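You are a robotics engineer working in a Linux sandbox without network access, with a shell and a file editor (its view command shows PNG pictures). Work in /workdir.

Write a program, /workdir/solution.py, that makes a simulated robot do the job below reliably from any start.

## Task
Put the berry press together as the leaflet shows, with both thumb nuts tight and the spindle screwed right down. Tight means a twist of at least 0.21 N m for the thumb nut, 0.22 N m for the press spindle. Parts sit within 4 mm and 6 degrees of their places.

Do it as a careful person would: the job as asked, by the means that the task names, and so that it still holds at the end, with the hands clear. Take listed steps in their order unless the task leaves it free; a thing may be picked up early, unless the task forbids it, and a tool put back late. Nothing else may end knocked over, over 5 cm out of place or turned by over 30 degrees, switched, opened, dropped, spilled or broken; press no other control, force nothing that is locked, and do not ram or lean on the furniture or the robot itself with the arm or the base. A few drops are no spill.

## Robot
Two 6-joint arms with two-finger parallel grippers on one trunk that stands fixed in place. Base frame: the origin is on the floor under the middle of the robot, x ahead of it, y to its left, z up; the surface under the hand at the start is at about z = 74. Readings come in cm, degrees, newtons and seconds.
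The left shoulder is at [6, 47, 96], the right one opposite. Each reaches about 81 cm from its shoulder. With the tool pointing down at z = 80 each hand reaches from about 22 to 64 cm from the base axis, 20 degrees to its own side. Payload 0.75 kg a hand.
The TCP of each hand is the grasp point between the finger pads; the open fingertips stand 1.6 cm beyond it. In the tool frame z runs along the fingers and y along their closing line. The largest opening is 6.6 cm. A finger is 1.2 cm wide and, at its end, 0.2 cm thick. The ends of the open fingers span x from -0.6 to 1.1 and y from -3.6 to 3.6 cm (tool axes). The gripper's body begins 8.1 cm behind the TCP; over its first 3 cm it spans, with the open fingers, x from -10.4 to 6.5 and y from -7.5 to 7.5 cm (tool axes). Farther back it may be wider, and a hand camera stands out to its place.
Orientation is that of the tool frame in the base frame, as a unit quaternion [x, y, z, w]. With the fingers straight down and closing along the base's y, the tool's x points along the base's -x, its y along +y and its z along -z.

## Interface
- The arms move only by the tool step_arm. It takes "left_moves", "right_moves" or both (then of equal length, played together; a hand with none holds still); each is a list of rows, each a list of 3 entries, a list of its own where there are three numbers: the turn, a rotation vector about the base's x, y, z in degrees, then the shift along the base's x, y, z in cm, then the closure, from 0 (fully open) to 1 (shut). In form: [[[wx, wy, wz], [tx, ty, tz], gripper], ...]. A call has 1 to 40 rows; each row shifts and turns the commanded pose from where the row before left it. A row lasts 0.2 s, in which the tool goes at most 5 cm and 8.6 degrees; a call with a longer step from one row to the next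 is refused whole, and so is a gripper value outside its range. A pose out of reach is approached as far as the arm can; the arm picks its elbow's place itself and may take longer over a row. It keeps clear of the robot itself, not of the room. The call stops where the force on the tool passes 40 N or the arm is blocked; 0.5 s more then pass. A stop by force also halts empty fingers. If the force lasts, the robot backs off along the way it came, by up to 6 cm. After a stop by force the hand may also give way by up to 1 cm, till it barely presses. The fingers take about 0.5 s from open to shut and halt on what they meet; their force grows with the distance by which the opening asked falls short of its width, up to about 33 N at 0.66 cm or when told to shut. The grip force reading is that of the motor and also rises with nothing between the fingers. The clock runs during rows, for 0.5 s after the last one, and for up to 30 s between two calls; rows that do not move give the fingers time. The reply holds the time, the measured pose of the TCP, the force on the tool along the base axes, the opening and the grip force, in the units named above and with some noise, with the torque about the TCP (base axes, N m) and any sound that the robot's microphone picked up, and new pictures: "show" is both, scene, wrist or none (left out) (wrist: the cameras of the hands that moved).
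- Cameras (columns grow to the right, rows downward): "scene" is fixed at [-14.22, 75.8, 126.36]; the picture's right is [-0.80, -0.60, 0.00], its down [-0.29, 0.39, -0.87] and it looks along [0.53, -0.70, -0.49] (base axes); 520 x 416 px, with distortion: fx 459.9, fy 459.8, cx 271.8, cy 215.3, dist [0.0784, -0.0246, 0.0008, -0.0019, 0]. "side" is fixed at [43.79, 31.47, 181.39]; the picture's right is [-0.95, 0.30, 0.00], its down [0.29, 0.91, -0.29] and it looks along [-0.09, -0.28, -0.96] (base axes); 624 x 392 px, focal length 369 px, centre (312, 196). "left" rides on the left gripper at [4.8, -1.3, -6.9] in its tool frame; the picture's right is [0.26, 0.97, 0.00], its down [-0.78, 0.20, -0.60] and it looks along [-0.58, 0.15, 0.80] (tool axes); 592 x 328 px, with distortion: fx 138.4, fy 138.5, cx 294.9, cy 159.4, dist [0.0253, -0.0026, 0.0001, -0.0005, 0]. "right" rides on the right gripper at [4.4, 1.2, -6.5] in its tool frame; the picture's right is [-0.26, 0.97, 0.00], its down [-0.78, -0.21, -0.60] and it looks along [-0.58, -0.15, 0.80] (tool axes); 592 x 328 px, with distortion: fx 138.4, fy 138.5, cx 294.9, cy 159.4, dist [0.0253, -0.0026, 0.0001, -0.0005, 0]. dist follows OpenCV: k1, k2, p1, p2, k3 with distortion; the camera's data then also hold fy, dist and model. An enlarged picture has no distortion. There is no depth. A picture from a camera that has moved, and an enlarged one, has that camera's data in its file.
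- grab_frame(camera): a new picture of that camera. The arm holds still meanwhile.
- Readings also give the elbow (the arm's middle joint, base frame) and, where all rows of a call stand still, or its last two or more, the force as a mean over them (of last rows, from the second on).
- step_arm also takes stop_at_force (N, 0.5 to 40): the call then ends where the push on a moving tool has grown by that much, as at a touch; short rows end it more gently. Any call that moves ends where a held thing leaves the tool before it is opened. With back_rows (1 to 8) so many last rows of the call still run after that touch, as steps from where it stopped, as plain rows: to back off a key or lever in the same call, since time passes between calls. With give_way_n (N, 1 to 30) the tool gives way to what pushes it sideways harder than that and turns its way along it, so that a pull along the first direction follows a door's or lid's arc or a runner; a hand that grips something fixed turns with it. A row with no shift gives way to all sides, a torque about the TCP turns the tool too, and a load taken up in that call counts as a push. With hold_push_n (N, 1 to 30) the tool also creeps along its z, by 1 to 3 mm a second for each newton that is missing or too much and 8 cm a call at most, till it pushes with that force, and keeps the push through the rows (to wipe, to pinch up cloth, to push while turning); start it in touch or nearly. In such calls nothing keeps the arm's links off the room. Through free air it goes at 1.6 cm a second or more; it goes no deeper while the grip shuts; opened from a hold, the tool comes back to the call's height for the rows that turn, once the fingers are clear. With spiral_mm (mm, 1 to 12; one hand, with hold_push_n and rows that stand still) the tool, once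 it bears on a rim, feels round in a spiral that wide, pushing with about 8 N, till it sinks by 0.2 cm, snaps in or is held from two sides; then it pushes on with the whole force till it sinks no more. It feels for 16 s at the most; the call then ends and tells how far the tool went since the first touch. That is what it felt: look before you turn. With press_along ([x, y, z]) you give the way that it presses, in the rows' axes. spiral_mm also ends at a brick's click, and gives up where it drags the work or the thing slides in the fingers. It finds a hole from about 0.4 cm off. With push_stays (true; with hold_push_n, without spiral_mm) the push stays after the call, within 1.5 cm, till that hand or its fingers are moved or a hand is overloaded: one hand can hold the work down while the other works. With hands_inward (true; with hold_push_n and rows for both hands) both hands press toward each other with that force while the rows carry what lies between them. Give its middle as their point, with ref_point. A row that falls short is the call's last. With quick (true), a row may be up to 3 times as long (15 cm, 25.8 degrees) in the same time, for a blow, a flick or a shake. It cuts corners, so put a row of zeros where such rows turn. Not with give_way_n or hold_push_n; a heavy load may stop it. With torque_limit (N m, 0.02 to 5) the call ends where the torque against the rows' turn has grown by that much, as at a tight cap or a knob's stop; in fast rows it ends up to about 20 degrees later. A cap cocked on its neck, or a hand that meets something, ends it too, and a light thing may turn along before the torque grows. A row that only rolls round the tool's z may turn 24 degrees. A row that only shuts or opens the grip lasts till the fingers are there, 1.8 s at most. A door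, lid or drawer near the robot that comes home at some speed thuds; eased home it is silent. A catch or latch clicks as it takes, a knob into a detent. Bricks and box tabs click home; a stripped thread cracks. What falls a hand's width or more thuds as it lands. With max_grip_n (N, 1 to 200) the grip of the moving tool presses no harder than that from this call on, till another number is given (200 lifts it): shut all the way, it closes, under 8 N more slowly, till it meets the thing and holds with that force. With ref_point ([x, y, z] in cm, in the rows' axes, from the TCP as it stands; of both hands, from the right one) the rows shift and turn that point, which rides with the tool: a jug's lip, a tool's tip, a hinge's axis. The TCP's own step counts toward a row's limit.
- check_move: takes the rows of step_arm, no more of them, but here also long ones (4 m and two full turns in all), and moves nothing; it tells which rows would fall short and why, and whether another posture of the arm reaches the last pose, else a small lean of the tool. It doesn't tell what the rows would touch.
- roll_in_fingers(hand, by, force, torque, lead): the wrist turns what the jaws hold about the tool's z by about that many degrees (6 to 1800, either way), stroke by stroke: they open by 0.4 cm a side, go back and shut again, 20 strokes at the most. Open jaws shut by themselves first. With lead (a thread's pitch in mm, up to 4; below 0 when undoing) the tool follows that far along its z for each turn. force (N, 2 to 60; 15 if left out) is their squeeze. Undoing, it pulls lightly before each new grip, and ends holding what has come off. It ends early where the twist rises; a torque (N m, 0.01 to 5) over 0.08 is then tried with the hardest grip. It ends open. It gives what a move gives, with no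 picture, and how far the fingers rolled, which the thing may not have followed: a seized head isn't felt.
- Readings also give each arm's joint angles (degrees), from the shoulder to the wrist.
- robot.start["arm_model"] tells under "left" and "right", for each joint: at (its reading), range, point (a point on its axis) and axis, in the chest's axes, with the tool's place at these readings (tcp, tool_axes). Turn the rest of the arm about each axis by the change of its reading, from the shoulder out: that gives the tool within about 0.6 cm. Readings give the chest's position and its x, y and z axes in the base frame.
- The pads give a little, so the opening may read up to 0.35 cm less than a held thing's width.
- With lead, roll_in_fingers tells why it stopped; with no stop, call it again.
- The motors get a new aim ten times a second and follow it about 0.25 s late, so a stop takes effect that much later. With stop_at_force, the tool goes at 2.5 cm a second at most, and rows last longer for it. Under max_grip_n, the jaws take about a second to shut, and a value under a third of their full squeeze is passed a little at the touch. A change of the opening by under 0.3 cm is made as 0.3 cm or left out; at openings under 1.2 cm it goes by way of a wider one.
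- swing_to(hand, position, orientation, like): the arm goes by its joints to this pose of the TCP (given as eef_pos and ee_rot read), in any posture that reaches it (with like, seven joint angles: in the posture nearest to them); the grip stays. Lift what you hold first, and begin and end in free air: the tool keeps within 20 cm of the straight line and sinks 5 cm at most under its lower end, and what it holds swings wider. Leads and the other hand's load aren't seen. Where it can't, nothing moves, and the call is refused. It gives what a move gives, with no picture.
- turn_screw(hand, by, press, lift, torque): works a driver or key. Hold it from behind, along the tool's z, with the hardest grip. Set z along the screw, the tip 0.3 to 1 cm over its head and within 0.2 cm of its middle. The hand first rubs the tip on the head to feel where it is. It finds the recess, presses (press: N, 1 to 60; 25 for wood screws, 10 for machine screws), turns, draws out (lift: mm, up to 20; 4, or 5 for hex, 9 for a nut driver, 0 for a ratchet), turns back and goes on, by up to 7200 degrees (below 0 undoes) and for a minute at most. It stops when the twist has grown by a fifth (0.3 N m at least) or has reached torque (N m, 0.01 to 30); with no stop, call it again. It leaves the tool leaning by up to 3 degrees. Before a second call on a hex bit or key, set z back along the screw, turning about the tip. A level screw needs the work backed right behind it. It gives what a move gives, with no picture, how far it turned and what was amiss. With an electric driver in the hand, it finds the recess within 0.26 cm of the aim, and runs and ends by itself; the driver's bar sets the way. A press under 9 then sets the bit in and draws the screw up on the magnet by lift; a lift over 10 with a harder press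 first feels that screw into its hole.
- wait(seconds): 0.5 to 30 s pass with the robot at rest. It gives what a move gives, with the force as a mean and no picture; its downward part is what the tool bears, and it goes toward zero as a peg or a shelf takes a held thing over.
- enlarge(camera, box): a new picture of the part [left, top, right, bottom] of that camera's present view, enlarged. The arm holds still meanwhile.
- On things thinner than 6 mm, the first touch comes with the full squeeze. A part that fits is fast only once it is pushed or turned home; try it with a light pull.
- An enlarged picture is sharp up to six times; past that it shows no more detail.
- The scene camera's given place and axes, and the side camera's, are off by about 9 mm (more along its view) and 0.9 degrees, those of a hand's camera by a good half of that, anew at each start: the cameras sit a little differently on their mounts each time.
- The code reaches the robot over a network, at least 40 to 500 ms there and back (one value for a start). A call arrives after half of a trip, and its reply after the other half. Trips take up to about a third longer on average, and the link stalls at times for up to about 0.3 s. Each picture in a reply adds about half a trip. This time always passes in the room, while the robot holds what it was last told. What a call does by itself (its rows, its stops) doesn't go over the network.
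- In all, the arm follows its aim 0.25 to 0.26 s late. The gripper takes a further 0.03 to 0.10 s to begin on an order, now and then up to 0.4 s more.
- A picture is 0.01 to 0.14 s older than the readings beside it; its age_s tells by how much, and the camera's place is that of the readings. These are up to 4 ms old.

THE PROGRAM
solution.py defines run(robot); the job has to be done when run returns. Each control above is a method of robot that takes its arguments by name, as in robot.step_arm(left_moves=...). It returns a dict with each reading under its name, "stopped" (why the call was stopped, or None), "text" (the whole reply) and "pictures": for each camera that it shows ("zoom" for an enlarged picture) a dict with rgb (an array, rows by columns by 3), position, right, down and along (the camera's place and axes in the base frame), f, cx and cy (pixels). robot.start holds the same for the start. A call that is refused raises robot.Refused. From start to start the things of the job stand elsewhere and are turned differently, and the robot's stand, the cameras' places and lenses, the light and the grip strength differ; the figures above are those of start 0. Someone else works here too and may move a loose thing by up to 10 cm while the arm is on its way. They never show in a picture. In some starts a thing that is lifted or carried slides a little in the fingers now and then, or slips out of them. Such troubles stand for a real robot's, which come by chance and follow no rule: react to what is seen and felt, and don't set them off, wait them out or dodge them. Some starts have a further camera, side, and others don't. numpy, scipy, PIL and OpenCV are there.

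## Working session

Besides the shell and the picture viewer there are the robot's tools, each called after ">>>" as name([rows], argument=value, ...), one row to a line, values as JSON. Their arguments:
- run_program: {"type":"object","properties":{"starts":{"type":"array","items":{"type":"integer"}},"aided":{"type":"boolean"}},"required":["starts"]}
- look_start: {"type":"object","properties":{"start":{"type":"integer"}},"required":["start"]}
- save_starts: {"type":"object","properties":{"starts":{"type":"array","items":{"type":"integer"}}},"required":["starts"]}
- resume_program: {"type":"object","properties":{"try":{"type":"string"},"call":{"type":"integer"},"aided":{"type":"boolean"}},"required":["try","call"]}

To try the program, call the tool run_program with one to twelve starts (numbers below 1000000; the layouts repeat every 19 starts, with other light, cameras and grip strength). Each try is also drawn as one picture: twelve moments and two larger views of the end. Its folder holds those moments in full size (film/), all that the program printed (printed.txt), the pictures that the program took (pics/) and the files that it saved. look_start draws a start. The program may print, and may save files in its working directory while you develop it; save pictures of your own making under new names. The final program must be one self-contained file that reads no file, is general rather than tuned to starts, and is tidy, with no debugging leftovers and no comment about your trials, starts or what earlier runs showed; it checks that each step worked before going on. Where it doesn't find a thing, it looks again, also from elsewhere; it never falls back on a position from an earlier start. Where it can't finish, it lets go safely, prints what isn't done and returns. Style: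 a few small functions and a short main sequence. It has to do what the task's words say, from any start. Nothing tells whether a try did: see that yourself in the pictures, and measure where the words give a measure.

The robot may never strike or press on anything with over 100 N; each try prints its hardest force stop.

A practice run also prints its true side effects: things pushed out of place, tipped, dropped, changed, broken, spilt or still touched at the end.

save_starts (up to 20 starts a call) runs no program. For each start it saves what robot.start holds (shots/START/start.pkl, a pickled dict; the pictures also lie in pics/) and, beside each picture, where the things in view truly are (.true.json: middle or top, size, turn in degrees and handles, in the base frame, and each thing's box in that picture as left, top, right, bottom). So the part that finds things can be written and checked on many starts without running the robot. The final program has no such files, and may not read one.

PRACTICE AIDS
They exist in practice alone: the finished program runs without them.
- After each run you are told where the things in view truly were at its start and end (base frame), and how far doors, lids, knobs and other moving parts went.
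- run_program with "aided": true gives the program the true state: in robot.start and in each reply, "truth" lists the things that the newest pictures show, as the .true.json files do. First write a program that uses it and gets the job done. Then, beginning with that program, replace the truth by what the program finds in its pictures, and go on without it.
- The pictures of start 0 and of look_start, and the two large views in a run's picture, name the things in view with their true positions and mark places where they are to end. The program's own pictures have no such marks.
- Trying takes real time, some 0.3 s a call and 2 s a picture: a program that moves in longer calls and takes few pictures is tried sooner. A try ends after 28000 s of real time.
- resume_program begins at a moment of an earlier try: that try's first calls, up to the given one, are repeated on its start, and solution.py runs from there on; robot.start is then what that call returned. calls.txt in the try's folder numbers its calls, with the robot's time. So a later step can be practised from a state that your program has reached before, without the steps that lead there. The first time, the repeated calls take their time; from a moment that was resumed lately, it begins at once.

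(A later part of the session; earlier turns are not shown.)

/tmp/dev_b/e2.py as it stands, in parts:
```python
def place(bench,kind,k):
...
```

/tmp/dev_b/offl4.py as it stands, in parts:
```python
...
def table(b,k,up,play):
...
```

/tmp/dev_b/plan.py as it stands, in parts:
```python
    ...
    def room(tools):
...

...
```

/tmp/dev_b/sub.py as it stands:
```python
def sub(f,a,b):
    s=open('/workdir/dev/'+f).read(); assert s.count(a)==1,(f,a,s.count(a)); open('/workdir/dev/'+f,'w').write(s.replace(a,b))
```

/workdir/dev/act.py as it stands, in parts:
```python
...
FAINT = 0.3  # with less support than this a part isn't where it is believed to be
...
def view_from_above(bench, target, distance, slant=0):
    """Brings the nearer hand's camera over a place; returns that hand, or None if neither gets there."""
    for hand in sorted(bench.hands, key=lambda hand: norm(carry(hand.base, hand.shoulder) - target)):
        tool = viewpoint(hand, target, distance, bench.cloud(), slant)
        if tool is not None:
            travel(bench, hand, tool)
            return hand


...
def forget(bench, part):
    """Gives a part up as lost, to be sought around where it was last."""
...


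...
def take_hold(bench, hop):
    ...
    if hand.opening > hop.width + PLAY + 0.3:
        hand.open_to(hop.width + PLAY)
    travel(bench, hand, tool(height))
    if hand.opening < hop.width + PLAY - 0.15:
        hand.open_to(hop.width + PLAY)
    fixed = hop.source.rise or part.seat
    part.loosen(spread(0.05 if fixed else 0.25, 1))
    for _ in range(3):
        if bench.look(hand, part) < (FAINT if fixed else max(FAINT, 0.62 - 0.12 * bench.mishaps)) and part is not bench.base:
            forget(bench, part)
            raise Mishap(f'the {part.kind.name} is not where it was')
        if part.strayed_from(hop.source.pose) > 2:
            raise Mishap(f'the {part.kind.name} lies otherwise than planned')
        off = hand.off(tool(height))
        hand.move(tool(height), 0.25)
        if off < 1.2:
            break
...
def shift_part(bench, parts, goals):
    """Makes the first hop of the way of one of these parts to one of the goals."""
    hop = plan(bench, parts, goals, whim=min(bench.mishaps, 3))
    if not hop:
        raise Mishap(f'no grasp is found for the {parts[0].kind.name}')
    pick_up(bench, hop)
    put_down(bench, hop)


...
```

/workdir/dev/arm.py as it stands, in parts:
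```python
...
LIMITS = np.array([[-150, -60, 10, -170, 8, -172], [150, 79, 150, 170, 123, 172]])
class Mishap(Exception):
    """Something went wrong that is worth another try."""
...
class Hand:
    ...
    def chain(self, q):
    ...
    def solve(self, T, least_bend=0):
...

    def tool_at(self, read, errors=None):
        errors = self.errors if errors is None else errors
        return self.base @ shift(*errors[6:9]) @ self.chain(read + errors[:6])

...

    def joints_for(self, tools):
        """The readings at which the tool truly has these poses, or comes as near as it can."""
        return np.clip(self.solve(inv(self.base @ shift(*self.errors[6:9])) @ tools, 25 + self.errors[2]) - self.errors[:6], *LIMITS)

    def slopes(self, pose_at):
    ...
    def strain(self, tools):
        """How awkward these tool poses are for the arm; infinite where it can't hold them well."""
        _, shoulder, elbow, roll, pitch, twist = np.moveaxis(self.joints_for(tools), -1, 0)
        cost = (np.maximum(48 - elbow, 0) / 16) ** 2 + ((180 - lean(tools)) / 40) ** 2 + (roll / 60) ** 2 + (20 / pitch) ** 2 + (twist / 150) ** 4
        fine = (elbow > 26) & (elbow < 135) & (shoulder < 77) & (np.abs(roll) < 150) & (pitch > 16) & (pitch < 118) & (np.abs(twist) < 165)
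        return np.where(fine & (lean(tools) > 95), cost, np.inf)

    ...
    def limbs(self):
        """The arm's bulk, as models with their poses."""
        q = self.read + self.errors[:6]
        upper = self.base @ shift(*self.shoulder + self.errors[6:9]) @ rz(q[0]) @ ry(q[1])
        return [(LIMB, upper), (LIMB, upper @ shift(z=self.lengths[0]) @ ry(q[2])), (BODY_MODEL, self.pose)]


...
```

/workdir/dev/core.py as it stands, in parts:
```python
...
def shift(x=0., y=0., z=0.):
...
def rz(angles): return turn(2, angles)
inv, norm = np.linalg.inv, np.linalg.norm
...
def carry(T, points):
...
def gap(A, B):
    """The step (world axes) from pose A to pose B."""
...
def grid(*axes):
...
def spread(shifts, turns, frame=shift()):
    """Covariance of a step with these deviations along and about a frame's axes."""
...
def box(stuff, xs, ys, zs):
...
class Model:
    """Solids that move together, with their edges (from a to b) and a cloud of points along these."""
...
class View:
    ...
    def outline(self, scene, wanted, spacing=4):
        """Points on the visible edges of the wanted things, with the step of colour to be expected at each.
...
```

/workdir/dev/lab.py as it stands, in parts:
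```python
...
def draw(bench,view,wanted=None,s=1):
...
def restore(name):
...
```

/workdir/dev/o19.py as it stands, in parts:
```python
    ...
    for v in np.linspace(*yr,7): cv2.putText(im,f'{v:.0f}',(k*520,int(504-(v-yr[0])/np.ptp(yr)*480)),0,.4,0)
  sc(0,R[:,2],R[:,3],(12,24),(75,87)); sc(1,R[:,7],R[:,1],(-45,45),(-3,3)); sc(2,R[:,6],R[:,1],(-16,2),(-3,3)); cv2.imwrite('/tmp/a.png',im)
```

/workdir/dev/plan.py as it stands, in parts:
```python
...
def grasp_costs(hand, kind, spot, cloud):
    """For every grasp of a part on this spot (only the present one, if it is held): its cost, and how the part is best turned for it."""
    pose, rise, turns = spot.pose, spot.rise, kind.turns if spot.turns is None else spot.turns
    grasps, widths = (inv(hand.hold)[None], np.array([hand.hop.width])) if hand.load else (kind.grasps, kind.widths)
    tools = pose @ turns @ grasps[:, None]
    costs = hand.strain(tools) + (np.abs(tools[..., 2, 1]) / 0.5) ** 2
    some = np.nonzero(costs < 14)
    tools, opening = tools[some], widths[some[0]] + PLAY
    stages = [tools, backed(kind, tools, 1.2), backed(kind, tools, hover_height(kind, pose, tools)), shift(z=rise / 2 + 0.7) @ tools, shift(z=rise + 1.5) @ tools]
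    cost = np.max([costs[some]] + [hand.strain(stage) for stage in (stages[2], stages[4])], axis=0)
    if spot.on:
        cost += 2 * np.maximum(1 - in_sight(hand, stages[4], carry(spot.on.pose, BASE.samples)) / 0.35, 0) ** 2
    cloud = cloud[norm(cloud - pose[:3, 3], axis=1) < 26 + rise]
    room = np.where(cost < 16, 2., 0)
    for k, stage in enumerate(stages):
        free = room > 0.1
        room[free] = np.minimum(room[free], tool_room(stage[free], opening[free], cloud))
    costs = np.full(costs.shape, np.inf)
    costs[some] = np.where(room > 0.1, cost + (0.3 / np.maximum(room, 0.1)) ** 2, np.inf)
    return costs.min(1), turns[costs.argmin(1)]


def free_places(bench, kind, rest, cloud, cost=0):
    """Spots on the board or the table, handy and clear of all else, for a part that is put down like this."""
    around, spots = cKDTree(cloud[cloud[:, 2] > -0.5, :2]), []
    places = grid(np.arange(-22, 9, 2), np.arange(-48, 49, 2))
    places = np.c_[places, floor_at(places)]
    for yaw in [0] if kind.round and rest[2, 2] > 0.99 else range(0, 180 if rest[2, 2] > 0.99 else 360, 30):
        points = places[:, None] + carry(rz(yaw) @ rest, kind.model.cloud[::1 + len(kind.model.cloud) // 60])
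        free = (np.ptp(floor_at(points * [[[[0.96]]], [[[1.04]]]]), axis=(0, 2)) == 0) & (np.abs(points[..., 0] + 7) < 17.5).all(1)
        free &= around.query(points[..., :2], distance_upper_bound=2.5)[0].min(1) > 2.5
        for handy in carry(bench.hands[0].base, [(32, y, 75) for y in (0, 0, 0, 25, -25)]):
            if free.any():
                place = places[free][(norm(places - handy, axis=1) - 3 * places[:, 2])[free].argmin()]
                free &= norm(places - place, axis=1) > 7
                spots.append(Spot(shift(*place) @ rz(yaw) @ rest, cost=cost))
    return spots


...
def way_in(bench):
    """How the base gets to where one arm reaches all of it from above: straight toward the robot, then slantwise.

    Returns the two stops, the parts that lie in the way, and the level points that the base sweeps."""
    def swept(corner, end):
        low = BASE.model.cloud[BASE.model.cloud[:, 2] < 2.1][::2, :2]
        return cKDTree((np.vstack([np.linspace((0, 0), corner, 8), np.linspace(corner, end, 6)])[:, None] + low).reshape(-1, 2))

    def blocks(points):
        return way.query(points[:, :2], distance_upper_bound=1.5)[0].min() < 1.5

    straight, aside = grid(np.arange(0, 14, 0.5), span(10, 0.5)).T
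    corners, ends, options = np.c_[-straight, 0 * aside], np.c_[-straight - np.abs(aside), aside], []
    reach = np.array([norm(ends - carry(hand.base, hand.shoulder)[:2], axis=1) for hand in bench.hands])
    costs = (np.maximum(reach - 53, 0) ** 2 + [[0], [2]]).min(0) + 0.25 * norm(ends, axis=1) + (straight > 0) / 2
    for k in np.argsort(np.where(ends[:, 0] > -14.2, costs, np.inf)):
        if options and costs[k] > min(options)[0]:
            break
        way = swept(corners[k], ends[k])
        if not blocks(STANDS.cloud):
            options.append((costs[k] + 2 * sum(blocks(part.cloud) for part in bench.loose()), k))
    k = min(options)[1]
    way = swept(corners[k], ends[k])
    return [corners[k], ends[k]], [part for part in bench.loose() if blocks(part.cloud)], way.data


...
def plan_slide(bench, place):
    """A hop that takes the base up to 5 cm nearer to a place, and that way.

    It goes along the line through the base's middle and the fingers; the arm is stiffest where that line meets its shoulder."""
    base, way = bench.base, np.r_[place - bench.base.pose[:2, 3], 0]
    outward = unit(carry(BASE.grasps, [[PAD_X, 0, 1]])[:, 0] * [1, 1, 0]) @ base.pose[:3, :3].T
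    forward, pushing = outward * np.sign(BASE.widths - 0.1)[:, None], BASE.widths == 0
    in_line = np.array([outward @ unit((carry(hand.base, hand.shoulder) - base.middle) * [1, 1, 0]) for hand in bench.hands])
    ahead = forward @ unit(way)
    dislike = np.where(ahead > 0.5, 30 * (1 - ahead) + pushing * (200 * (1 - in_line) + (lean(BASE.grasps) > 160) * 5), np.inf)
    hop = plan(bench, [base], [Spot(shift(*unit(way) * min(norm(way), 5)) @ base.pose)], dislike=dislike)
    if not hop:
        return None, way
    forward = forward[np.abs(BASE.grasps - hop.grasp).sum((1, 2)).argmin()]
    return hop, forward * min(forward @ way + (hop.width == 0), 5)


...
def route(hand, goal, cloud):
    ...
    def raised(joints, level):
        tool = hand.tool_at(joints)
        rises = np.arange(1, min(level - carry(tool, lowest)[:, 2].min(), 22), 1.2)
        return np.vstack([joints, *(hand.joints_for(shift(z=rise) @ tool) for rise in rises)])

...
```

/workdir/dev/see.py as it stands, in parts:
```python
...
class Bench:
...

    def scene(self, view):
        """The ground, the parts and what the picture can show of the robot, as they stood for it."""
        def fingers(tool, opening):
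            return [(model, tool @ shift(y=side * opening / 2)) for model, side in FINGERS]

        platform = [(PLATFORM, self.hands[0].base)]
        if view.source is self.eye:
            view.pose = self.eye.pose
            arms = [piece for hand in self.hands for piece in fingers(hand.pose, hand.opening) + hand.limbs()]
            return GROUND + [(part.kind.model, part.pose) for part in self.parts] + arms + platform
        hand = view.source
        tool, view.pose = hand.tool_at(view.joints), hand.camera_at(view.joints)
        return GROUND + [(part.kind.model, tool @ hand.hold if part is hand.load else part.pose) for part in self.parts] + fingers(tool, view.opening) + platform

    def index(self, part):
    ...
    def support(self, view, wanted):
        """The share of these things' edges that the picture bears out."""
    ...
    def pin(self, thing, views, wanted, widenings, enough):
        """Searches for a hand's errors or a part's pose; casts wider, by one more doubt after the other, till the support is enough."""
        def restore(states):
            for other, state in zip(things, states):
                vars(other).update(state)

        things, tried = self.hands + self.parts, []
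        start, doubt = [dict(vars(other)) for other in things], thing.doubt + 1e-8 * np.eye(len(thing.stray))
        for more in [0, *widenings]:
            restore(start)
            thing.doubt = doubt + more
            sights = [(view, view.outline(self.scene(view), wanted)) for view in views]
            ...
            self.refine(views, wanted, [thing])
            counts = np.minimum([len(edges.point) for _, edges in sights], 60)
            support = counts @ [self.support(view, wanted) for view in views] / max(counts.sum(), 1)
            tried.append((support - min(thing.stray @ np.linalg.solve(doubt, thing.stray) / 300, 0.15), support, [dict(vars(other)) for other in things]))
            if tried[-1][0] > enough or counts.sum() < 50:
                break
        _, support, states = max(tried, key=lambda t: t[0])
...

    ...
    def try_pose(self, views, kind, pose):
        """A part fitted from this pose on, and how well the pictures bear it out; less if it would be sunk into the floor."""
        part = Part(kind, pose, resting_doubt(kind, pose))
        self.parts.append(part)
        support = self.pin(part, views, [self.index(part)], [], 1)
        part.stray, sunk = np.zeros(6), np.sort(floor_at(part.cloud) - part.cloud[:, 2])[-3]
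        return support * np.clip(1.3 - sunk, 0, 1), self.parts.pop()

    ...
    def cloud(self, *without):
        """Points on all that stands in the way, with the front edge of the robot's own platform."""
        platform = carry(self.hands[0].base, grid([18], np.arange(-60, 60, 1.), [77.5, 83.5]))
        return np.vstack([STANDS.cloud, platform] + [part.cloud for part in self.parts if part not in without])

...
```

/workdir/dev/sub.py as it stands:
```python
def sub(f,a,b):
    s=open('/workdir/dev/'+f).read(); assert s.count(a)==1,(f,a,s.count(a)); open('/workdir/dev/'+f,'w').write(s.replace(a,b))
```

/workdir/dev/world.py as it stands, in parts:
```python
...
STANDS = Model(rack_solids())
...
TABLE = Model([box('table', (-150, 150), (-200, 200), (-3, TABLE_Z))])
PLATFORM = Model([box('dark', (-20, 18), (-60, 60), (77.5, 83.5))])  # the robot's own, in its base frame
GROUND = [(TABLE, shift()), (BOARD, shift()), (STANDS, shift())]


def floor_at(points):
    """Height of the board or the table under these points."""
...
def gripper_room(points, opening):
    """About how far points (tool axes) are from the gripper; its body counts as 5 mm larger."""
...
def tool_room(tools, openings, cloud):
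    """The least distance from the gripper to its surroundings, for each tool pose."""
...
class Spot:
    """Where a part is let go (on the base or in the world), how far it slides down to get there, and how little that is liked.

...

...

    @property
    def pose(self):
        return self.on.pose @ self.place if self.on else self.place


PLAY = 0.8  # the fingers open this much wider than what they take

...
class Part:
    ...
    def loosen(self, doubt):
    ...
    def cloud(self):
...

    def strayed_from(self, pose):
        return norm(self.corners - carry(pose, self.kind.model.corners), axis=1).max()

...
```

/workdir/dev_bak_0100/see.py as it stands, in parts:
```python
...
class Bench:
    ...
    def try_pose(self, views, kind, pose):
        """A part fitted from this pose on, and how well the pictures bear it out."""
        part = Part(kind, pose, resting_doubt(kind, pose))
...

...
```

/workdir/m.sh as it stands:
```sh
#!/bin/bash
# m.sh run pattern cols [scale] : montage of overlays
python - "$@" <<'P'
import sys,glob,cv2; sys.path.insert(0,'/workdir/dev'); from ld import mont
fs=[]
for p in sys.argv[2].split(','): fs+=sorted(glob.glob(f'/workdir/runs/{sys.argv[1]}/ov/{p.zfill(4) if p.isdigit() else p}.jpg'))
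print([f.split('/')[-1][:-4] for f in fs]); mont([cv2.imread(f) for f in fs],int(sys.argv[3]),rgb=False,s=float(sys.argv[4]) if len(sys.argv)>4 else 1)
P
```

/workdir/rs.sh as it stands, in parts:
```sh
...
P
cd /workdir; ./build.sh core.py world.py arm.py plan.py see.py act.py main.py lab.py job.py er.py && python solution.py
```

```bash
cd /workdir; cp -r dev dev_bak_0600; cd dev; python - <<'E'
from sub import sub
sub('world.py',"""PLATFORM = Model([box('dark', (-20, 18), (-60, 60), (77.5, 83.5))])  # the robot's own, in its base frame
""","""PLATFORM = Model([box('dark', (-20, 18), (-60, 60), (77.5, 83.5))])  # the robot's own, in its base frame
PLATFORM_EDGE = grid([18], np.arange(-60, 60, 1.), [77.5, 83.5])
""")
sub('world.py',"""    def strayed_from(self, pose):""","""    @property
    def sunk(self):
        \"\"\"How deep it would be in the board or the table.\"\"\"
        return np.sort(floor_at(self.cloud) - self.cloud[:, 2])[-3]

    def strayed_from(self, pose):""")
sub('arm.py',"""    def tool_at(self, read, errors=None):""","""    @property
    def stand(self):
        \"\"\"The robot's base frame, as this arm has found it.\"\"\"
        return self.base @ shift(*self.errors[6:9])

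    def tool_at(self, read, errors=None):""")
sub('arm.py',"""    def joints_for(self, tools):
        \"\"\"The readings at which the tool truly has these poses, or comes as near as it can.\"\"\"
        return np.clip(self.solve(inv(self.base @ shift(*self.errors[6:9])) @ tools, 25 + self.errors[2]) - self.errors[:6], *LIMITS)
""","""    def joints_for(self, tools, least_bend=25):
        \"\"\"The readings at which the tool truly has these poses, or comes as near as it can.\"\"\"
        return np.clip(self.solve(inv(self.stand) @ tools, least_bend + self.errors[2]) - self.errors[:6], *LIMITS)

    def own_room(self, tools, openings):
        \"\"\"How far the robot will reckon the gripper to be from its platform; it doesn't go where they would touch.\"\"\"
        return gripper_room(carry(inv(self.chain(self.joints_for(tools))), PLATFORM_EDGE), openings[:, None]).min(-1) + 0.3
""")
sub('arm.py',"""        cost = (np.maximum(48 - elbow, 0) / 16) ** 2 + ((180""","""        cost = (np.maximum(48 - elbow, 0) / 16) ** 2 + (np.maximum(36 - elbow, 0) / 5) ** 2 + ((180""")
sub('arm.py',"upper = self.base @ shift(*self.shoulder + self.errors[6:9]) @","upper = self.stand @ shift(*self.shoulder) @")
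sub('plan.py',"""        room[free] = np.minimum(room[free], tool_room(stage[free], opening[free], cloud))
""","""        room[free] = np.min([room[free], tool_room(stage[free], opening[free], cloud), hand.own_room(stage[free], opening[free])], axis=0)
""")
sub('plan.py',"for handy in carry(bench.hands[0].base, [","for handy in carry(bench.stand, [")
sub('plan.py',"spots.append(Spot(shift(*place) @ rz(yaw) @ rest, cost=cost))","spots.append(Spot(shift(*place) @ rz(yaw) @ rest, cost=cost - place[2]))")
sub('plan.py',"carry(hand.base, hand.shoulder)[:2]","carry(hand.stand, hand.shoulder)[:2]")
sub('plan.py',"(carry(hand.base, hand.shoulder) - base.middle)","(carry(hand.stand, hand.shoulder) - base.middle)")
sub('act.py',"carry(hand.base, hand.shoulder)","carry(hand.stand, hand.shoulder)")
sub('plan.py',"hand.joints_for(shift(z=rise) @ tool) for rise in rises","hand.joints_for(shift(z=rise) @ tool, min(joints[2], 33)) for rise in rises")
sub('see.py',"""    def scene(self, view):""","""    @property
    def stand(self):
        return sum(hand.stand for hand in self.hands) / 2

    def scene(self, view):""")
sub('see.py',"platform = [(PLATFORM, self.hands[0].base)]","platform = [(PLATFORM, self.stand)]")
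sub('see.py',"""        platform = carry(self.hands[0].base, grid([18], np.arange(-60, 60, 1.), [77.5, 83.5]))
        return np.vstack([STANDS.cloud, platform] +""","""        return np.vstack([STANDS.cloud, carry(self.stand, PLATFORM_EDGE)] +""")
sub('see.py',"""for view in views] / max(counts.sum(), 1)
""","""for view in views] / max(counts.sum(), 1)
            support *= 1 if thing in self.hands else np.clip(1.3 - thing.sunk, 0, 1)
""")
sub('see.py',"""        support = self.pin(part, views, [self.index(part)], [], 1)
        part.stray, sunk = np.zeros(6), np.sort(floor_at(part.cloud) - part.cloud[:, 2])[-3]
        return support * np.clip(1.3 - sunk, 0, 1), self.parts.pop()""","""        support, part.stray = self.pin(part, views, [self.index(part)], [], 1), np.zeros(6)
        return support, self.parts.pop()""")
sub('see.py',"""and how well the pictures bear it out; less if it would be sunk into the floor.""","""and how well the pictures bear it out.""")
sub('act.py',"max(FAINT, 0.62 - 0.12 * bench.mishaps)","max(FAINT, 0.55 - 0.1 * bench.mishaps)")
E
grep -n "base\b" arm.py | head; cd ..; ./lg.sh 034_start25 798 850 | cut -c1-260; ./lg.sh 034_start37 655 680 | cut -c1-250
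```

```text
28:    def __init__(self, robot, side, base):
29:        self.robot, self.side, self.base = robot, side, base
42:    # -- kinematics in the robot's base frame, and in the world's
60:        """The robot's base frame, as this arm has found it."""
61:        return self.base @ shift(*self.errors[6:9])
65:        return self.base @ shift(*errors[6:9]) @ self.chain(read + errors[:6])
220:    def __init__(self, robot, base):
222:        self.pose, self.doubt, self.stray = base @ self.lens.read, spread(1.2, 1.2), np.zeros(6)
[798] look r b.65 q.85 post [.08 . .02 .05 -.02 .] at [-8.17 -16.95 7.54] lean .2 true-est [-.03 -.05 -.04] tilt 0 yaw -82.0 base [-8.35 -8.35 .87]
[798] DONE fill post mishaps 0 cpu 272
[798] CHECKPOINT
[798] PLAN beam [-18.02 33.74 .94] left 3.2 tilt 0>0 to [-22. 6. -1.2] [-59. 60. 61. 1. 61. 31.]
[799] f 17 miss [-.31 -.02 .2] F [8.2 .3 4.4]
[800] f 15 miss [.11 .11 -.27] F [1.3 -.5 3.5]
[804] look l b.57 q.97 beam [-.01 -.03 .02 -.05 .1 -.04] at [-18.03 33.72 .97] lean .1 true-est [.03 -.12 .03] tilt 0 yaw 105.0 base [-8.35 -8.35 .89]
[805] send [-17.93 33.38 5.15] F [7.5 -4.5 -4.5] 4.04
[805] f 1 miss [.02 -.05 .02] F [7.5 -4.5 -4.5]
[806] f 4 miss [.05 -.05 .04] F [1.7 -1.1 3.8]
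[808] f 3 miss [.05 -.01 -.18] F [.2 -. -10.9] foot [-18.03 33.69 1.78]
[809] f 14 miss [-.42 .28 -.64] F [-3.1 4.8 -.1] foot [-22.44 6.31 2.18]
[812] look l b.59 q.87 beam [. -.03 -.1 .42 .42 .18] at [-22.42 6.25 3.07] lean 1.8 true-est [.12 .05 .03] tilt 1 yaw 90.0 base [-8.35 -8.35 .74]
[813] f 2 miss [.12 -.08 .4] F [-. -. -.2] foot [-21.87 5.9 .31]
[816] look l b.50 q.65 beam [.05 .14 -.08 .18 -.03 -.01] at [-21.83 6.04 1.23] lean .6 true-est [.13 -.04 -.03] tilt 1 yaw 90.0 base [-8.36 -8.36 .65]
[817] f 2 miss [.2 -.3 .49] F [-6. 10. .2] foot [-21.78 5.66 -.26]
[818] f 2 miss [.19 -.29 .47] F [-2.6 4. -.9] foot [-21.8 5.68 -.28]
[819] f 2 miss [.14 -.24 .41] F [-.8 1.4 -.6] foot [-21.85 5.73 -.34]
[820] send [-22.01 5.73 1.57] F [-5.1 8. -1.] 3.16
[820] f 1 miss [.01 -.07 .26] F [-5.1 8. -1.] foot [-21.99 5.92 -.48]
[821] f 3 miss [.05 -.1 .44] F [-2.3 3.4 1.6] foot [-21.95 5.89 -1.15]
[822] f 2 miss [.07 -.12 .55] F [-1.8 2.9 5.1] foot [-21.93 5.87 -1.2]
[825] look l b.44 q.86 beam [.1 .06 -.01 .36 -.15 -.14] at [-21.83 5.93 -.21] lean .2 true-est [.03 -.03 .01] tilt 1 yaw 90.0 base [-8.34 -8.31 .28]
[827] f 4 miss [.39 -.51 .77] F [.8 -1.4 -6.1]
[830] look l b.46 q.83 beam [.18 -.05 -.02 .05 .62 -.08] at [-21.8 5.95 -.22] lean .6 true-est [.1 -.05 .02] tilt 0 yaw 90.0 base [-8.35 -8.39 .16]
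[830] PLAN beam [-21.8 5.95 -.22] right 3.2 tilt 1>0 to [-8.39 -8.39 13.02] [42. 52. 47. -1. 79. -51.]
[831] f 20 miss [.04 -.14 .79] F [7.4 -.2 3.]
[832] f 23 miss [-.15 -.03 -.55] F [1.5 2.8 3.]
[836] look r b.55 q.84 beam [.78 2.33 -.81 .61 -1.51 .55] at [-21.05 8.27 -1.03] lean 1.1 true-est [-.65 -2.37 .83] tilt 0 yaw 90.0 base [-8.35 -8.36 .68]
[836] MISHAP the beam lies otherwise than planned
[836] PLAN beam NONE
[836] MISHAP no grasp is found for the beam
[836] PLAN beam NONE
[836] MISHAP no grasp is found for the beam
[836] PLAN beam NONE
[836] MISHAP no grasp is found for the beam
[836] PLAN beam NONE
[836] MISHAP no grasp is found for the beam
[836] PLAN beam NONE
[836] MISHAP no grasp is found for the beam
[836] PLAN beam NONE
[836] MISHAP no grasp is found for the beam
[836] PLAN beam NONE
[836] MISHAP no grasp is found for the beam
[836] FAILED fill beam mishaps 8 cpu 290
[836] CHECKPOINT
[837] f 23 miss [.03 .26 .79] F [8.2 .4 4.8]
[837] RSS 447
[655] f 5 miss [.03 -.02 -.06] F [1.9 2.2 3.7] foot [-1.64 -10.32 5.88]
[656] f 5 miss [.04 .03 .04] F [3. 2.4 3.9] foot [-1.61 -10.24 3.91]
[657] f 5 miss [.08 .04 .22] F [3.1 2.7 13.] foot [-1.59 -10.22 2.13]
[660] look r b.62 q.78 post [-.08 -.16 -.04 -.4 .25 -.11] at [-1.68 -10.36 7.59] lean .1 true-est [.08 .16 -.09] tilt 0 yaw -83.0 base [-1.67 -1.73 .01]
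[662] f 8 miss [.15 -.08 .] F [1.7 1.1 -5.5]
[665] look r b.67 q.84 post [.02 -.04 .07 -.13 -. -.] at [-1.67 -10.36 7.59] lean .2 true-est [.07 .16 -.09] tilt 0 yaw -82.0 base [-1.67 -1.73 .03]
[665] DONE fill post mishaps 0 cpu 245
[665] CHECKPOINT
[665] PLAN beam NONE
[665] MISHAP no grasp is found for the beam
[665] PLAN beam NONE
[665] MISHAP no grasp is found for the beam
[665] PLAN beam NONE
[665] MISHAP no grasp is found for the beam
[665] PLAN beam NONE
[665] MISHAP no grasp is found for the beam
[665] PLAN beam NONE
[665] MISHAP no grasp is found for the beam
[665] PLAN beam NONE
[665] MISHAP no grasp is found for the beam
[665] PLAN beam NONE
[665] MISHAP no grasp is found for the beam
[665] PLAN beam NONE
[665] MISHAP no grasp is found for the beam
[665] FAILED fill beam mishaps 8 cpu 260
[665] CHECKPOINT
[666] f 17 miss [-.19 .1 .16] F [8.1 .1 5.3]
[666] RSS 632
```

```bash
cd /workdir/dev; python - <<'E'
from sub import sub
sub('act.py',"""    if not hop:
        raise Mishap(f'no grasp is found for the {parts[0].kind.name}')""","""    if not hop:
        forget(bench, parts[0])
        raise Mishap(f'no grasp is found for the {parts[0].kind.name}')""")
E
cat > o20.py <<'E'
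import sys; from lab import *
b0,_,i=restore('/workdir/runs/034_start25/st/0830.pkl')
for k in range(3):
    b,v,i=restore('/workdir/runs/034_start25/st/0836.pkl'); p=b.parts[i]; p.pose=b0.parts[i].pose; p.doubt=b0.parts[i].doubt; p.loosen(spread(.25,1)); p0=p.pose
    print([round(b.support(x,[i+3]),2) for x in v], b.pin(p,v[1:],[b.index(p)],[8*p.doubt,35*p.doubt],.5),gap(p0,p.pose),[round(b.support(x,[i+3]),2) for x in v])
cv2.imwrite('/tmp/a.png',np.hstack([cv2.resize(x,(x.shape[1]*328//x.shape[0],328)) for x in (draw(b,x) for x in v)])[...,::-1])
E
python o20.py; python o16.py 034_start37/ck665.pkl beam;  python o16.py 034_start30/ck497.pkl beam
```

```text
[0.03, 0.02, 0.8] 0.4526732122661353 [ 0.12  0.27 -0.11  0.02 -0.26 -0.04] [0.01, 0.01, 0.89]
[0.03, 0.02, 0.8] 0.4479531912065118 [ 0.22  0.57 -0.21  0.09 -0.43  0.01] [0.02, 0.01, 0.89]
[0.03, 0.02, 0.8] 0.5338041177024516 [ 0.5  -0.21 -0.1  -0.92  0.33 -0.05] [0.66, 0.69, 0.38]
left seat [(3.2, 82, 10.0), (3.2, 74, 8.4), (3.2, 67, 6.7), (3.2, 60, 4.5), (3.2, 52, 3.0), (3.2, 45, 2.0), (3.2, 37, 1.6), (3.2, 45, 2.2), (3.2, 37, 4.5), (3.2, 44, 4.0), (3.2, 52, 4.7), (3.2, 37, 3.4), (3.2, 44, 2.8), (3.2, 52, 4.1), (3.2, 59, 5.6), (3.2, 67, 7.1), (3.2, 75, 8.6), (3.2, 82, 10.8), (3.2, 30, 5.6), (3.2, 37, 2.0), (3.2, 44, 2.4), (3.2, 52, 3.9), (3.2, 59, 5.4), (3.2, 67, 7.1), (3.2, 75, 8.4), (3.2, 82, 9.8), (3.2, 44, 4.0), (3.2, 52, 4.6), (3.2, 59, 9.5)]
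left source [(2.0, 90, 4.3), (2.0, 90, 1.8), (2.0, 90, 1.7), (2.0, 90, 1.8), (2.0, 90, 3.1), (2.0, 90, 4.3), (2.0, 90, 1.8), (2.0, 90, 1.7), (2.0, 90, 1.8), (2.0, 90, 3.1)]
right seat [(3.2, 82, 9.7), (3.2, 74, 8.5), (3.2, 67, 7.2), (3.2, 60, 5.0), (3.2, 52, 3.7), (3.2, 45, 2.7), (3.2, 37, 1.8), (3.2, 30, 1.2), (3.2, 22, 0.7), (3.2, 15, 0.4), (3.2, 7, 0.2), (3.2, 0, 0.1), (3.2, 7, 0.1), (3.2, 14, 0.4), (3.2, 22, 1.3), (3.2, 30, 2.3), (3.2, 45, 2.9), (3.2, 37, 1.8), (3.2, 30, 1.1), (3.2, 22, 0.7), (3.2, 15, 0.3), (3.2, 7, 0.2), (3.2, 0, 0.1), (3.2, 7, 0.2), (3.2, 14, 0.8), (3.2, 22, 1.0), (3.2, 30, 1.6), (3.2, 37, 2.9), (3.2, 30, 1.3), (3.2, 22, 0.7), (3.2, 15, 0.3), (3.2, 7, 0.2), (3.2, 0, 0.1), (3.2, 7, 0.7), (3.2, 14, 0.8), (3.2, 22, 1.0), (3.2, 30, 1.3), (3.2, 37, 2.3), (3.2, 44, 3.6), (3.2, 52, 4.9), (3.2, 37, 2.5), (3.2, 30, 1.1), (3.2, 22, 0.6), (3.2, 15, 0.3), (3.2, 7, 0.2), (3.2, 0, 0.5), (3.2, 7, 0.6), (3.2, 14, 0.7), (3.2, 22, 0.9), (3.2, 30, 1.3), (3.2, 37, 1.8), (3.2, 44, 3.0), (3.2, 52, 4.5), (3.2, 59, 5.8), (3.2, 67, 7.1), (3.2, 75, 8.2), (3.2, 82, 10.4), (3.2, 37, 2.1), (3.2, 30, 1.0), (3.2, 22, 0.6), (3.2, 15, 0.3), (3.2, 7, 0.4), (3.2, 0, 0.6), (3.2, 7, 0.6), (3.2, 14, 0.7), (3.2, 22, 0.9), (3.2, 30, 1.3), (3.2, 37, 1.8), (3.2, 44, 2.5), (3.2, 52, 4.2), (3.2, 59, 5.6), (3.2, 67, 6.8), (3.2, 75, 8.0), (3.2, 82, 9.2), (3.2, 37, 2.9), (3.2, 30, 1.1), (3.2, 22, 0.6), (3.2, 15, 0.3), (3.2, 7, 0.2), (3.2, 0, 0.2), (3.2, 7, 0.7), (3.2, 14, 0.7), (3.2, 22, 0.9), (3.2, 30, 1.3), (3.2, 37, 2.2), (3.2, 44, 3.5), (3.2, 52, 4.9), (3.2, 59, 9.4)]
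right source []
left seat [(3.2, 82, 10.1), (3.2, 74, 8.8), (3.2, 67, 7.2), (3.2, 60, 5.2), (3.2, 52, 3.7), (3.2, 45, 2.6), (3.2, 37, 1.7), (3.2, 30, 1.1), (3.2, 22, 0.6), (3.2, 15, 0.3), (3.2, 7, 0.2), (3.2, 0, 0.1), (3.2, 7, 0.3), (3.2, 14, 1.0), (3.2, 22, 1.3), (3.2, 30, 2.4), (3.2, 45, 2.8), (3.2, 37, 1.7), (3.2, 30, 1.0), (3.2, 22, 0.6), (3.2, 15, 0.3), (3.2, 7, 0.1), (3.2, 0, 0.1), (3.2, 7, 1.1), (3.2, 14, 1.0), (3.2, 22, 1.1), (3.2, 30, 1.7), (3.2, 37, 3.0), (3.2, 30, 1.2), (3.2, 22, 0.6), (3.2, 15, 0.3), (3.2, 7, 0.1), (3.2, 0, 0.7), (3.2, 7, 0.9), (3.2, 14, 0.9), (3.2, 22, 1.1), (3.2, 30, 1.4), (3.2, 37, 2.2), (3.2, 44, 3.6), (3.2, 52, 5.1), (3.2, 37, 2.4), (3.2, 30, 1.0), (3.2, 22, 0.6), (3.2, 15, 0.3), (3.2, 7, 0.4), (3.2, 0, 0.9), (3.2, 7, 0.8), (3.2, 14, 0.9), (3.2, 22, 1.1), (3.2, 30, 1.4), (3.2, 37, 1.9), (3.2, 44, 3.0), (3.2, 52, 4.5), (3.2, 59, 6.0), (3.2, 67, 7.3), (3.2, 75, 8.6), (3.2, 82, 10.7), (3.2, 37, 2.0), (3.2, 30, 1.0), (3.2, 22, 0.5), (3.2, 15, 0.4), (3.2, 7, 1.0), (3.2, 0, 0.8), (3.2, 7, 0.8), (3.2, 14, 0.9), (3.2, 22, 1.0), (3.2, 30, 1.3), (3.2, 37, 1.9), (3.2, 44, 2.6), (3.2, 52, 4.4), (3.2, 59, 5.7), (3.2, 67, 7.3), (3.2, 75, 8.4), (3.2, 82, 9.6), (3.2, 37, 2.8), (3.2, 30, 1.0), (3.2, 22, 0.6), (3.2, 15, 0.3), (3.2, 7, 0.1), (3.2, 0, 0.9), (3.2, 7, 0.9), (3.2, 14, 0.9), (3.2, 22, 1.1), (3.2, 30, 1.4), (3.2, 37, 2.2), (3.2, 44, 3.6), (3.2, 52, 5.0), (3.2, 59, 10.0)]
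left source []
right seat [(3.2, 82, 10.5), (3.2, 74, 9.1), (3.2, 67, 7.6), (3.2, 60, 5.1), (3.2, 52, 3.5), (3.2, 45, 2.4), (3.2, 37, 1.5), (3.2, 30, 0.9), (3.2, 22, 0.5), (3.2, 15, 1.3), (3.2, 45, 2.6), (3.2, 37, 1.5), (3.2, 30, 0.9), (3.2, 22, 0.9), (3.2, 30, 2.3), (3.2, 37, 2.9), (3.2, 30, 1.2), (3.2, 22, 4.9), (3.2, 22, 3.2), (3.2, 30, 1.5), (3.2, 37, 2.3), (3.2, 44, 3.5), (3.2, 52, 4.8), (3.2, 37, 2.1), (3.2, 30, 2.1), (3.2, 22, 1.4), (3.2, 30, 1.4), (3.2, 37, 1.8), (3.2, 44, 2.9), (3.2, 52, 4.6), (3.2, 59, 6.0), (3.2, 67, 7.6), (3.2, 75, 9.0), (3.2, 82, 11.2), (3.2, 37, 2.2), (3.2, 14, 1.5), (3.2, 22, 1.1), (3.2, 30, 1.4), (3.2, 37, 1.8), (3.2, 44, 2.5), (3.2, 52, 4.3), (3.2, 59, 5.9), (3.2, 67, 7.4), (3.2, 75, 8.8), (3.2, 82, 10.1), (3.2, 37, 2.6), (3.2, 30, 1.0), (3.2, 22, 5.8), (3.2, 22, 3.6), (3.2, 30, 1.5), (3.2, 37, 2.3), (3.2, 44, 3.4), (3.2, 52, 4.8), (3.2, 59, 9.5)]
right source []
```

View /tmp/a.png

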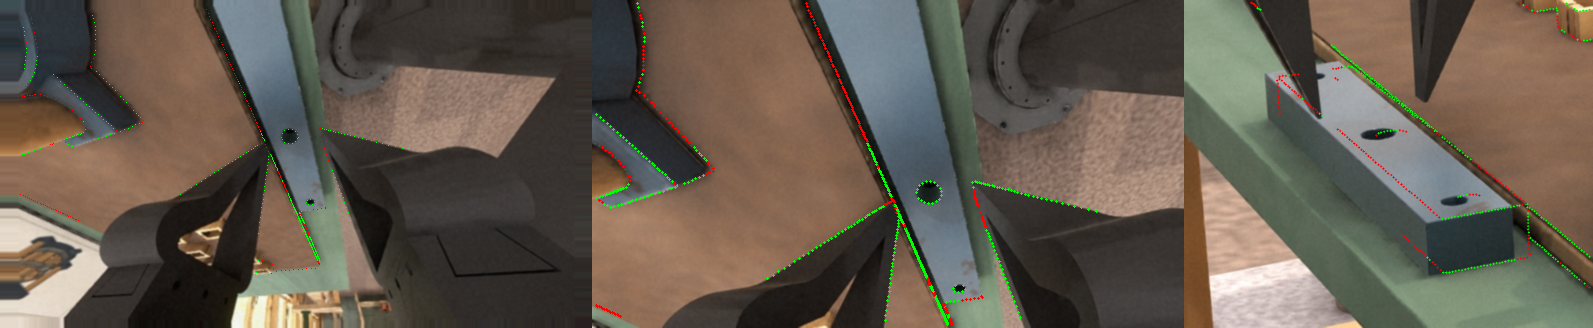

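```bash
cd /workdir; grep -E "^\[83[0-6] " runs/034_start25/log.txt | cut -c1-300; cat > dev/o21.py <<'E'
import sys,glob; from lab import *
# per look with a part: supports in the three views
bad=0;tot=0
for run in sys.argv[1:]:
    for f in sorted(glob.glob(f'/workdir/runs/{run}/st/*.pkl')):
        b,v,i=(*restore(f),None)[:3]
        if not isinstance(i,int) or len(v)<3: continue
        p=b.parts[i]; s=[b.support(x,[i+3]) for x in v]; n=[len(x.outline(b.scene(x),[i+3],3).point) for x in v]; tot+=1
        if min(s[1]+(n[1]<40),s[2]+(n[2]<40))<.35: bad+=1; print(run,f[-8:-4],p.kind.name,'held' if any(h.load is p for h in b.hands) else 'seat' if p.seat else 'free',np.round(s,2),n,p.middle)
print(bad,tot)
E
cd dev; timeout 500 python o21.py 034_start25 034_start23 | tail -70
```

```text
[830 1748s] look l b0.46 q0.83 hand [ 0.07  0.04  0.12 -0.05 -0.21 -0.08] beam [ 0.18 -0.05 -0.02  0.05  0.62 -0.08] at [-21.8    5.95  -0.22] lean 0.6 true-est [ 0.1  -0.05  0.02] tilt 0 yaw 90.0 base [-8.35 -8.39  0.16]
[830 1748s] PLAN beam [-21.8    5.95  -0.22] right 3.2 tilt 1>0 to [-8.39 -8.39 13.02] [ 42.  52.  47.  -1.  79. -51.]
[831 1758s]   follow 20 miss [ 0.04 -0.14  0.79  0.32 -0.97  0.15] F [ 7.4 -0.2  3. ] M [ 0.01 -0.19  0.  ] lead [-0.74  0.28]
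[832 1764s]   follow 23 miss [-0.15 -0.03 -0.55 -0.47  0.23 -0.42] F [1.5 2.8 3. ] M [-0.23  0.15 -0.03] lead [0.71 0.5 ]
[833 1766s]   open 4.00 -> 4.04 F0.1 [ 0.    0.   -0.02 -0.16  0.    0.33]
[836 1766s] look r b0.55 q0.84 hand [ 0.39 -0.07 -0.19  0.47 -0.58  0.53] beam [ 0.78  2.33 -0.81  0.61 -1.51  0.55] at [-21.05   8.27  -1.03] lean 1.1 true-est [-0.65 -2.37  0.83] tilt 0 yaw 90.0 base [-8.35 -8.36  0.68]
[836 1766s] MISHAP the beam lies otherwise than planned
[836 1766s] PLAN beam NONE
[836 1766s] MISHAP no grasp is found for the beam
[836 1766s] PLAN beam NONE
[836 1766s] MISHAP no grasp is found for the beam
[836 1766s] PLAN beam NONE
[836 1766s] MISHAP no grasp is found for the beam
[836 1766s] PLAN beam NONE
[836 1766s] MISHAP no grasp is found for the beam
[836 1766s] PLAN beam NONE
[836 1766s] MISHAP no grasp is found for the beam
[836 1766s] PLAN beam NONE
[836 1766s] MISHAP no grasp is found for the beam
[836 1766s] PLAN beam NONE
[836 1766s] MISHAP no grasp is found for the beam
[836 1766s] FAILED fill beam mishaps 8 cpu 290
[836 1766s] CHECKPOINT
034_start25 0208 stave held [0.27 0.33 0.73] [146, 359, 152] [-21.83   4.7    6.63]
034_start25 0217 stave held [0.23 0.29 0.73] [143, 373, 181] [-22.02   3.93   4.06]
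034_start25 0222 stave held [0.26 0.32 0.75] [128, 358, 152] [-21.87   3.87   2.67]
034_start25 0227 stave free [0.16 0.28 0.82] [93, 386, 233] [-21.91   3.65   2.71]
034_start25 0233 stave free [0.13 0.31 0.8 ] [58, 312, 232] [-21.89   3.74   2.67]
034_start25 0345 stave held [0.26 0.28 0.64] [139, 364, 185] [-21.98   4.05   3.96]
034_start25 0350 stave held [0.26 0.3  0.65] [129, 345, 163] [-21.94   3.87   2.68]
034_start25 0355 stave free [0.14 0.23 0.71] [91, 382, 231] [-22.01   3.6    2.7 ]
034_start25 0361 stave free [0.18 0.29 0.71] [64, 333, 238] [-21.95   3.76   2.65]
034_start25 0424 stave held [0.29 0.33 0.68] [131, 348, 159] [-21.98   4.96   6.18]
034_start25 0428 stave held [0.24 0.29 0.61] [130, 367, 192] [-21.95   4.05   4.24]
034_start25 0433 stave held [0.26 0.33 0.65] [124, 339, 174] [-21.93   3.76   2.71]
034_start25 0438 stave free [0.14 0.3  0.76] [91, 379, 233] [-21.95   3.58   2.72]
034_start25 0444 stave free [0.21 0.34 0.77] [63, 322, 236] [-21.93   3.62   2.69]
034_start25 0517 stave held [0.31 0.34 0.68] [142, 368, 151] [-21.82   4.87   6.56]
034_start25 0526 stave held [0.28 0.32 0.55] [145, 383, 179] [-22.11   3.97   4.02]
034_start25 0536 stave free [0.24 0.34 0.74] [80, 334, 231] [-21.97   3.73   2.73]
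034_start25 0541 stave free [0.27 0.3  0.73] [60, 318, 235] [-21.93   3.83   2.69]
034_start25 0582 stave held [0.29 0.29 0.75] [140, 306, 154] [-21.9    4.92   6.85]
034_start25 0587 stave held [0.24 0.28 0.74] [141, 302, 154] [-21.8    3.84   7.2 ]
034_start25 0591 stave held [0.25 0.25 0.69] [142, 323, 186] [-22.06   4.06   3.99]
034_start25 0596 stave held [0.27 0.3  0.7 ] [131, 286, 167] [-21.91   3.75   2.69]
034_start25 0601 stave free [0.22 0.29 0.75] [100, 358, 235] [-21.96   3.48   2.72]
034_start25 0606 stave free [0.2  0.28 0.77] [66, 349, 233] [-21.92   3.63   2.66]
034_start25 0836 beam free [0.   0.   0.84] [51, 77, 294] [-21.05   8.27  -1.03]
034_start23 0182 stave held [0.46 0.6  0.08] [73, 406, 44] [ 0.04 -0.27  6.11]
034_start23 0881 nut free [0.31 0.24 0.7 ] [45, 248, 85] [-20.29 -17.07   0.24]
27 286
```

```bash
cd /workdir; ./m.sh 034_start25 '208,217,227' 1; grep -E "^\[(19[0-9]|20[0-9]|21[0-7]) .*look" runs/034_start25/log.txt | cut -c1-260
```

```text
['0208', '0217', '0227']
[190 406s] look r b0.82 q0.73 hand [-0.01 -0.03  0.03  0.09 -0.06  0.12] stave [-0.1  -0.07  0.05 -0.43  0.86 -0.06] at [-5.22 -5.15  6.16] lean 0.3 true-est [ 0.02 -0.05 -0.06] tilt 1 yaw -134.0 base [-8.43 -8.44  0.85]
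[195 415s] look r b0.80 q0.76 hand [ 0.08 -0.02  0.11  0.13 -0.08  0.02] stave [ 0.05  0.02  0.02  0.25 -0.17  0.01] at [-5.28 -5.21  6.16] lean 0.5 true-est [ 0.08  0.01 -0.06] tilt 0 yaw -134.0 base [-8.42 -8.44  0.83]
[200 432s] look l b0.59 q0.62 hand [ 0.08  0.02  0.05 -0.08 -0.07 -0.08] stave [ 0.   -0.02 -0.01 -0.58  0.51 -0.56] at [-7.54 17.01  4.09] lean 0.5 true-est [-0.06 -0.11  0.01] tilt 0 yaw -90.0 base [-8.4  -8.42  0.74]
[208 450s] look l b0.72 q0.73 hand [ 0.29 -0.1  -0.25 -0.02 -0.4  -0.14] stave [ 0.34  0.83 -0.27 -0.51 -0.44  0.06] at [-21.83   4.7    6.63] lean 0.6 true-est [-0.27 -0.9   0.27] tilt 0 yaw -180.0 base [-8.4 -8.4  0.6]
[213 458s] look l b0.70 q0.75 hand [ 0.03  0.09 -0.   -0.02 -0.03 -0.13] stave [ 0.12  0.32  0.03  1.53 -0.52 -0.4 ] at [-21.71   4.03   7.17] lean 1.3 true-est [-0.29 -1.03  0.23] tilt 0 yaw -180.0 base [-8.4  -8.41  0.53]
[217 465s] look l b0.63 q0.73 hand [-0.01  0.11 -0.02  0.04  0.01  0.08] stave [ 0.03  0.1  -0.07  0.45 -0.28  0.19] at [-22.02   3.93   4.06] lean 0.5 true-est [-0.28 -0.93  0.24] tilt 1 yaw -180.0 base [-8.41 -8.41  0.62]
```

View /tmp/a.png

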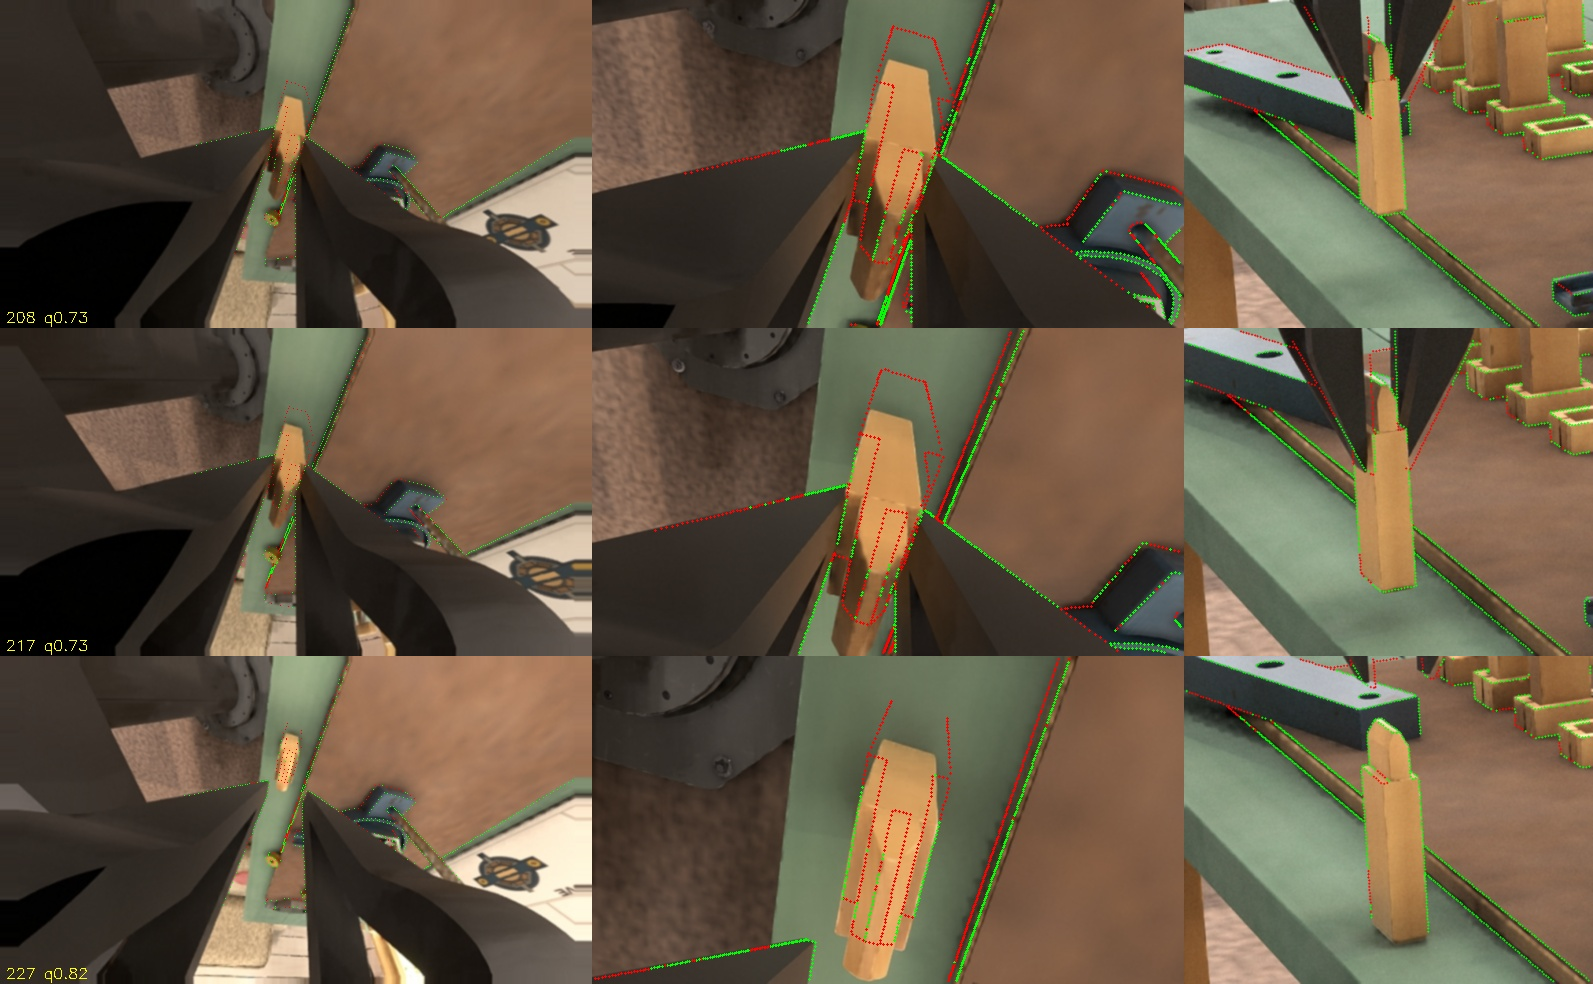

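```bash
cd /workdir/dev; cat > o22.py <<'E'
import sys; from lab import *
b,v,i=restore('/workdir/runs/034_start25/st/0227.pkl')
b2,v2,i=restore('/workdir/runs/034_start25/st/0836.pkl')
def crop(b,x,box,s=4):
    l,t,r,bt=box; im=draw(b,x,[1],s); raw=cv2.resize(np.clip(x.rgb,0,255).astype(np.uint8),None,fx=s,fy=s,interpolation=cv2.INTER_CUBIC)
    return np.vstack([raw[t*s:bt*s,l*s:r*s],im[t*s:bt*s,l*s:r*s]])
print(v[2].size)
cv2.imwrite('/tmp/a.png',np.hstack([crop(b,v[1],(400,20,520,130)),crop(b,v[2],(290,280,410,390)),crop(b2,v2[2],(400,230,520,340))])[...,::-1])
E
python o22.py
```

```text
[520 417]
```

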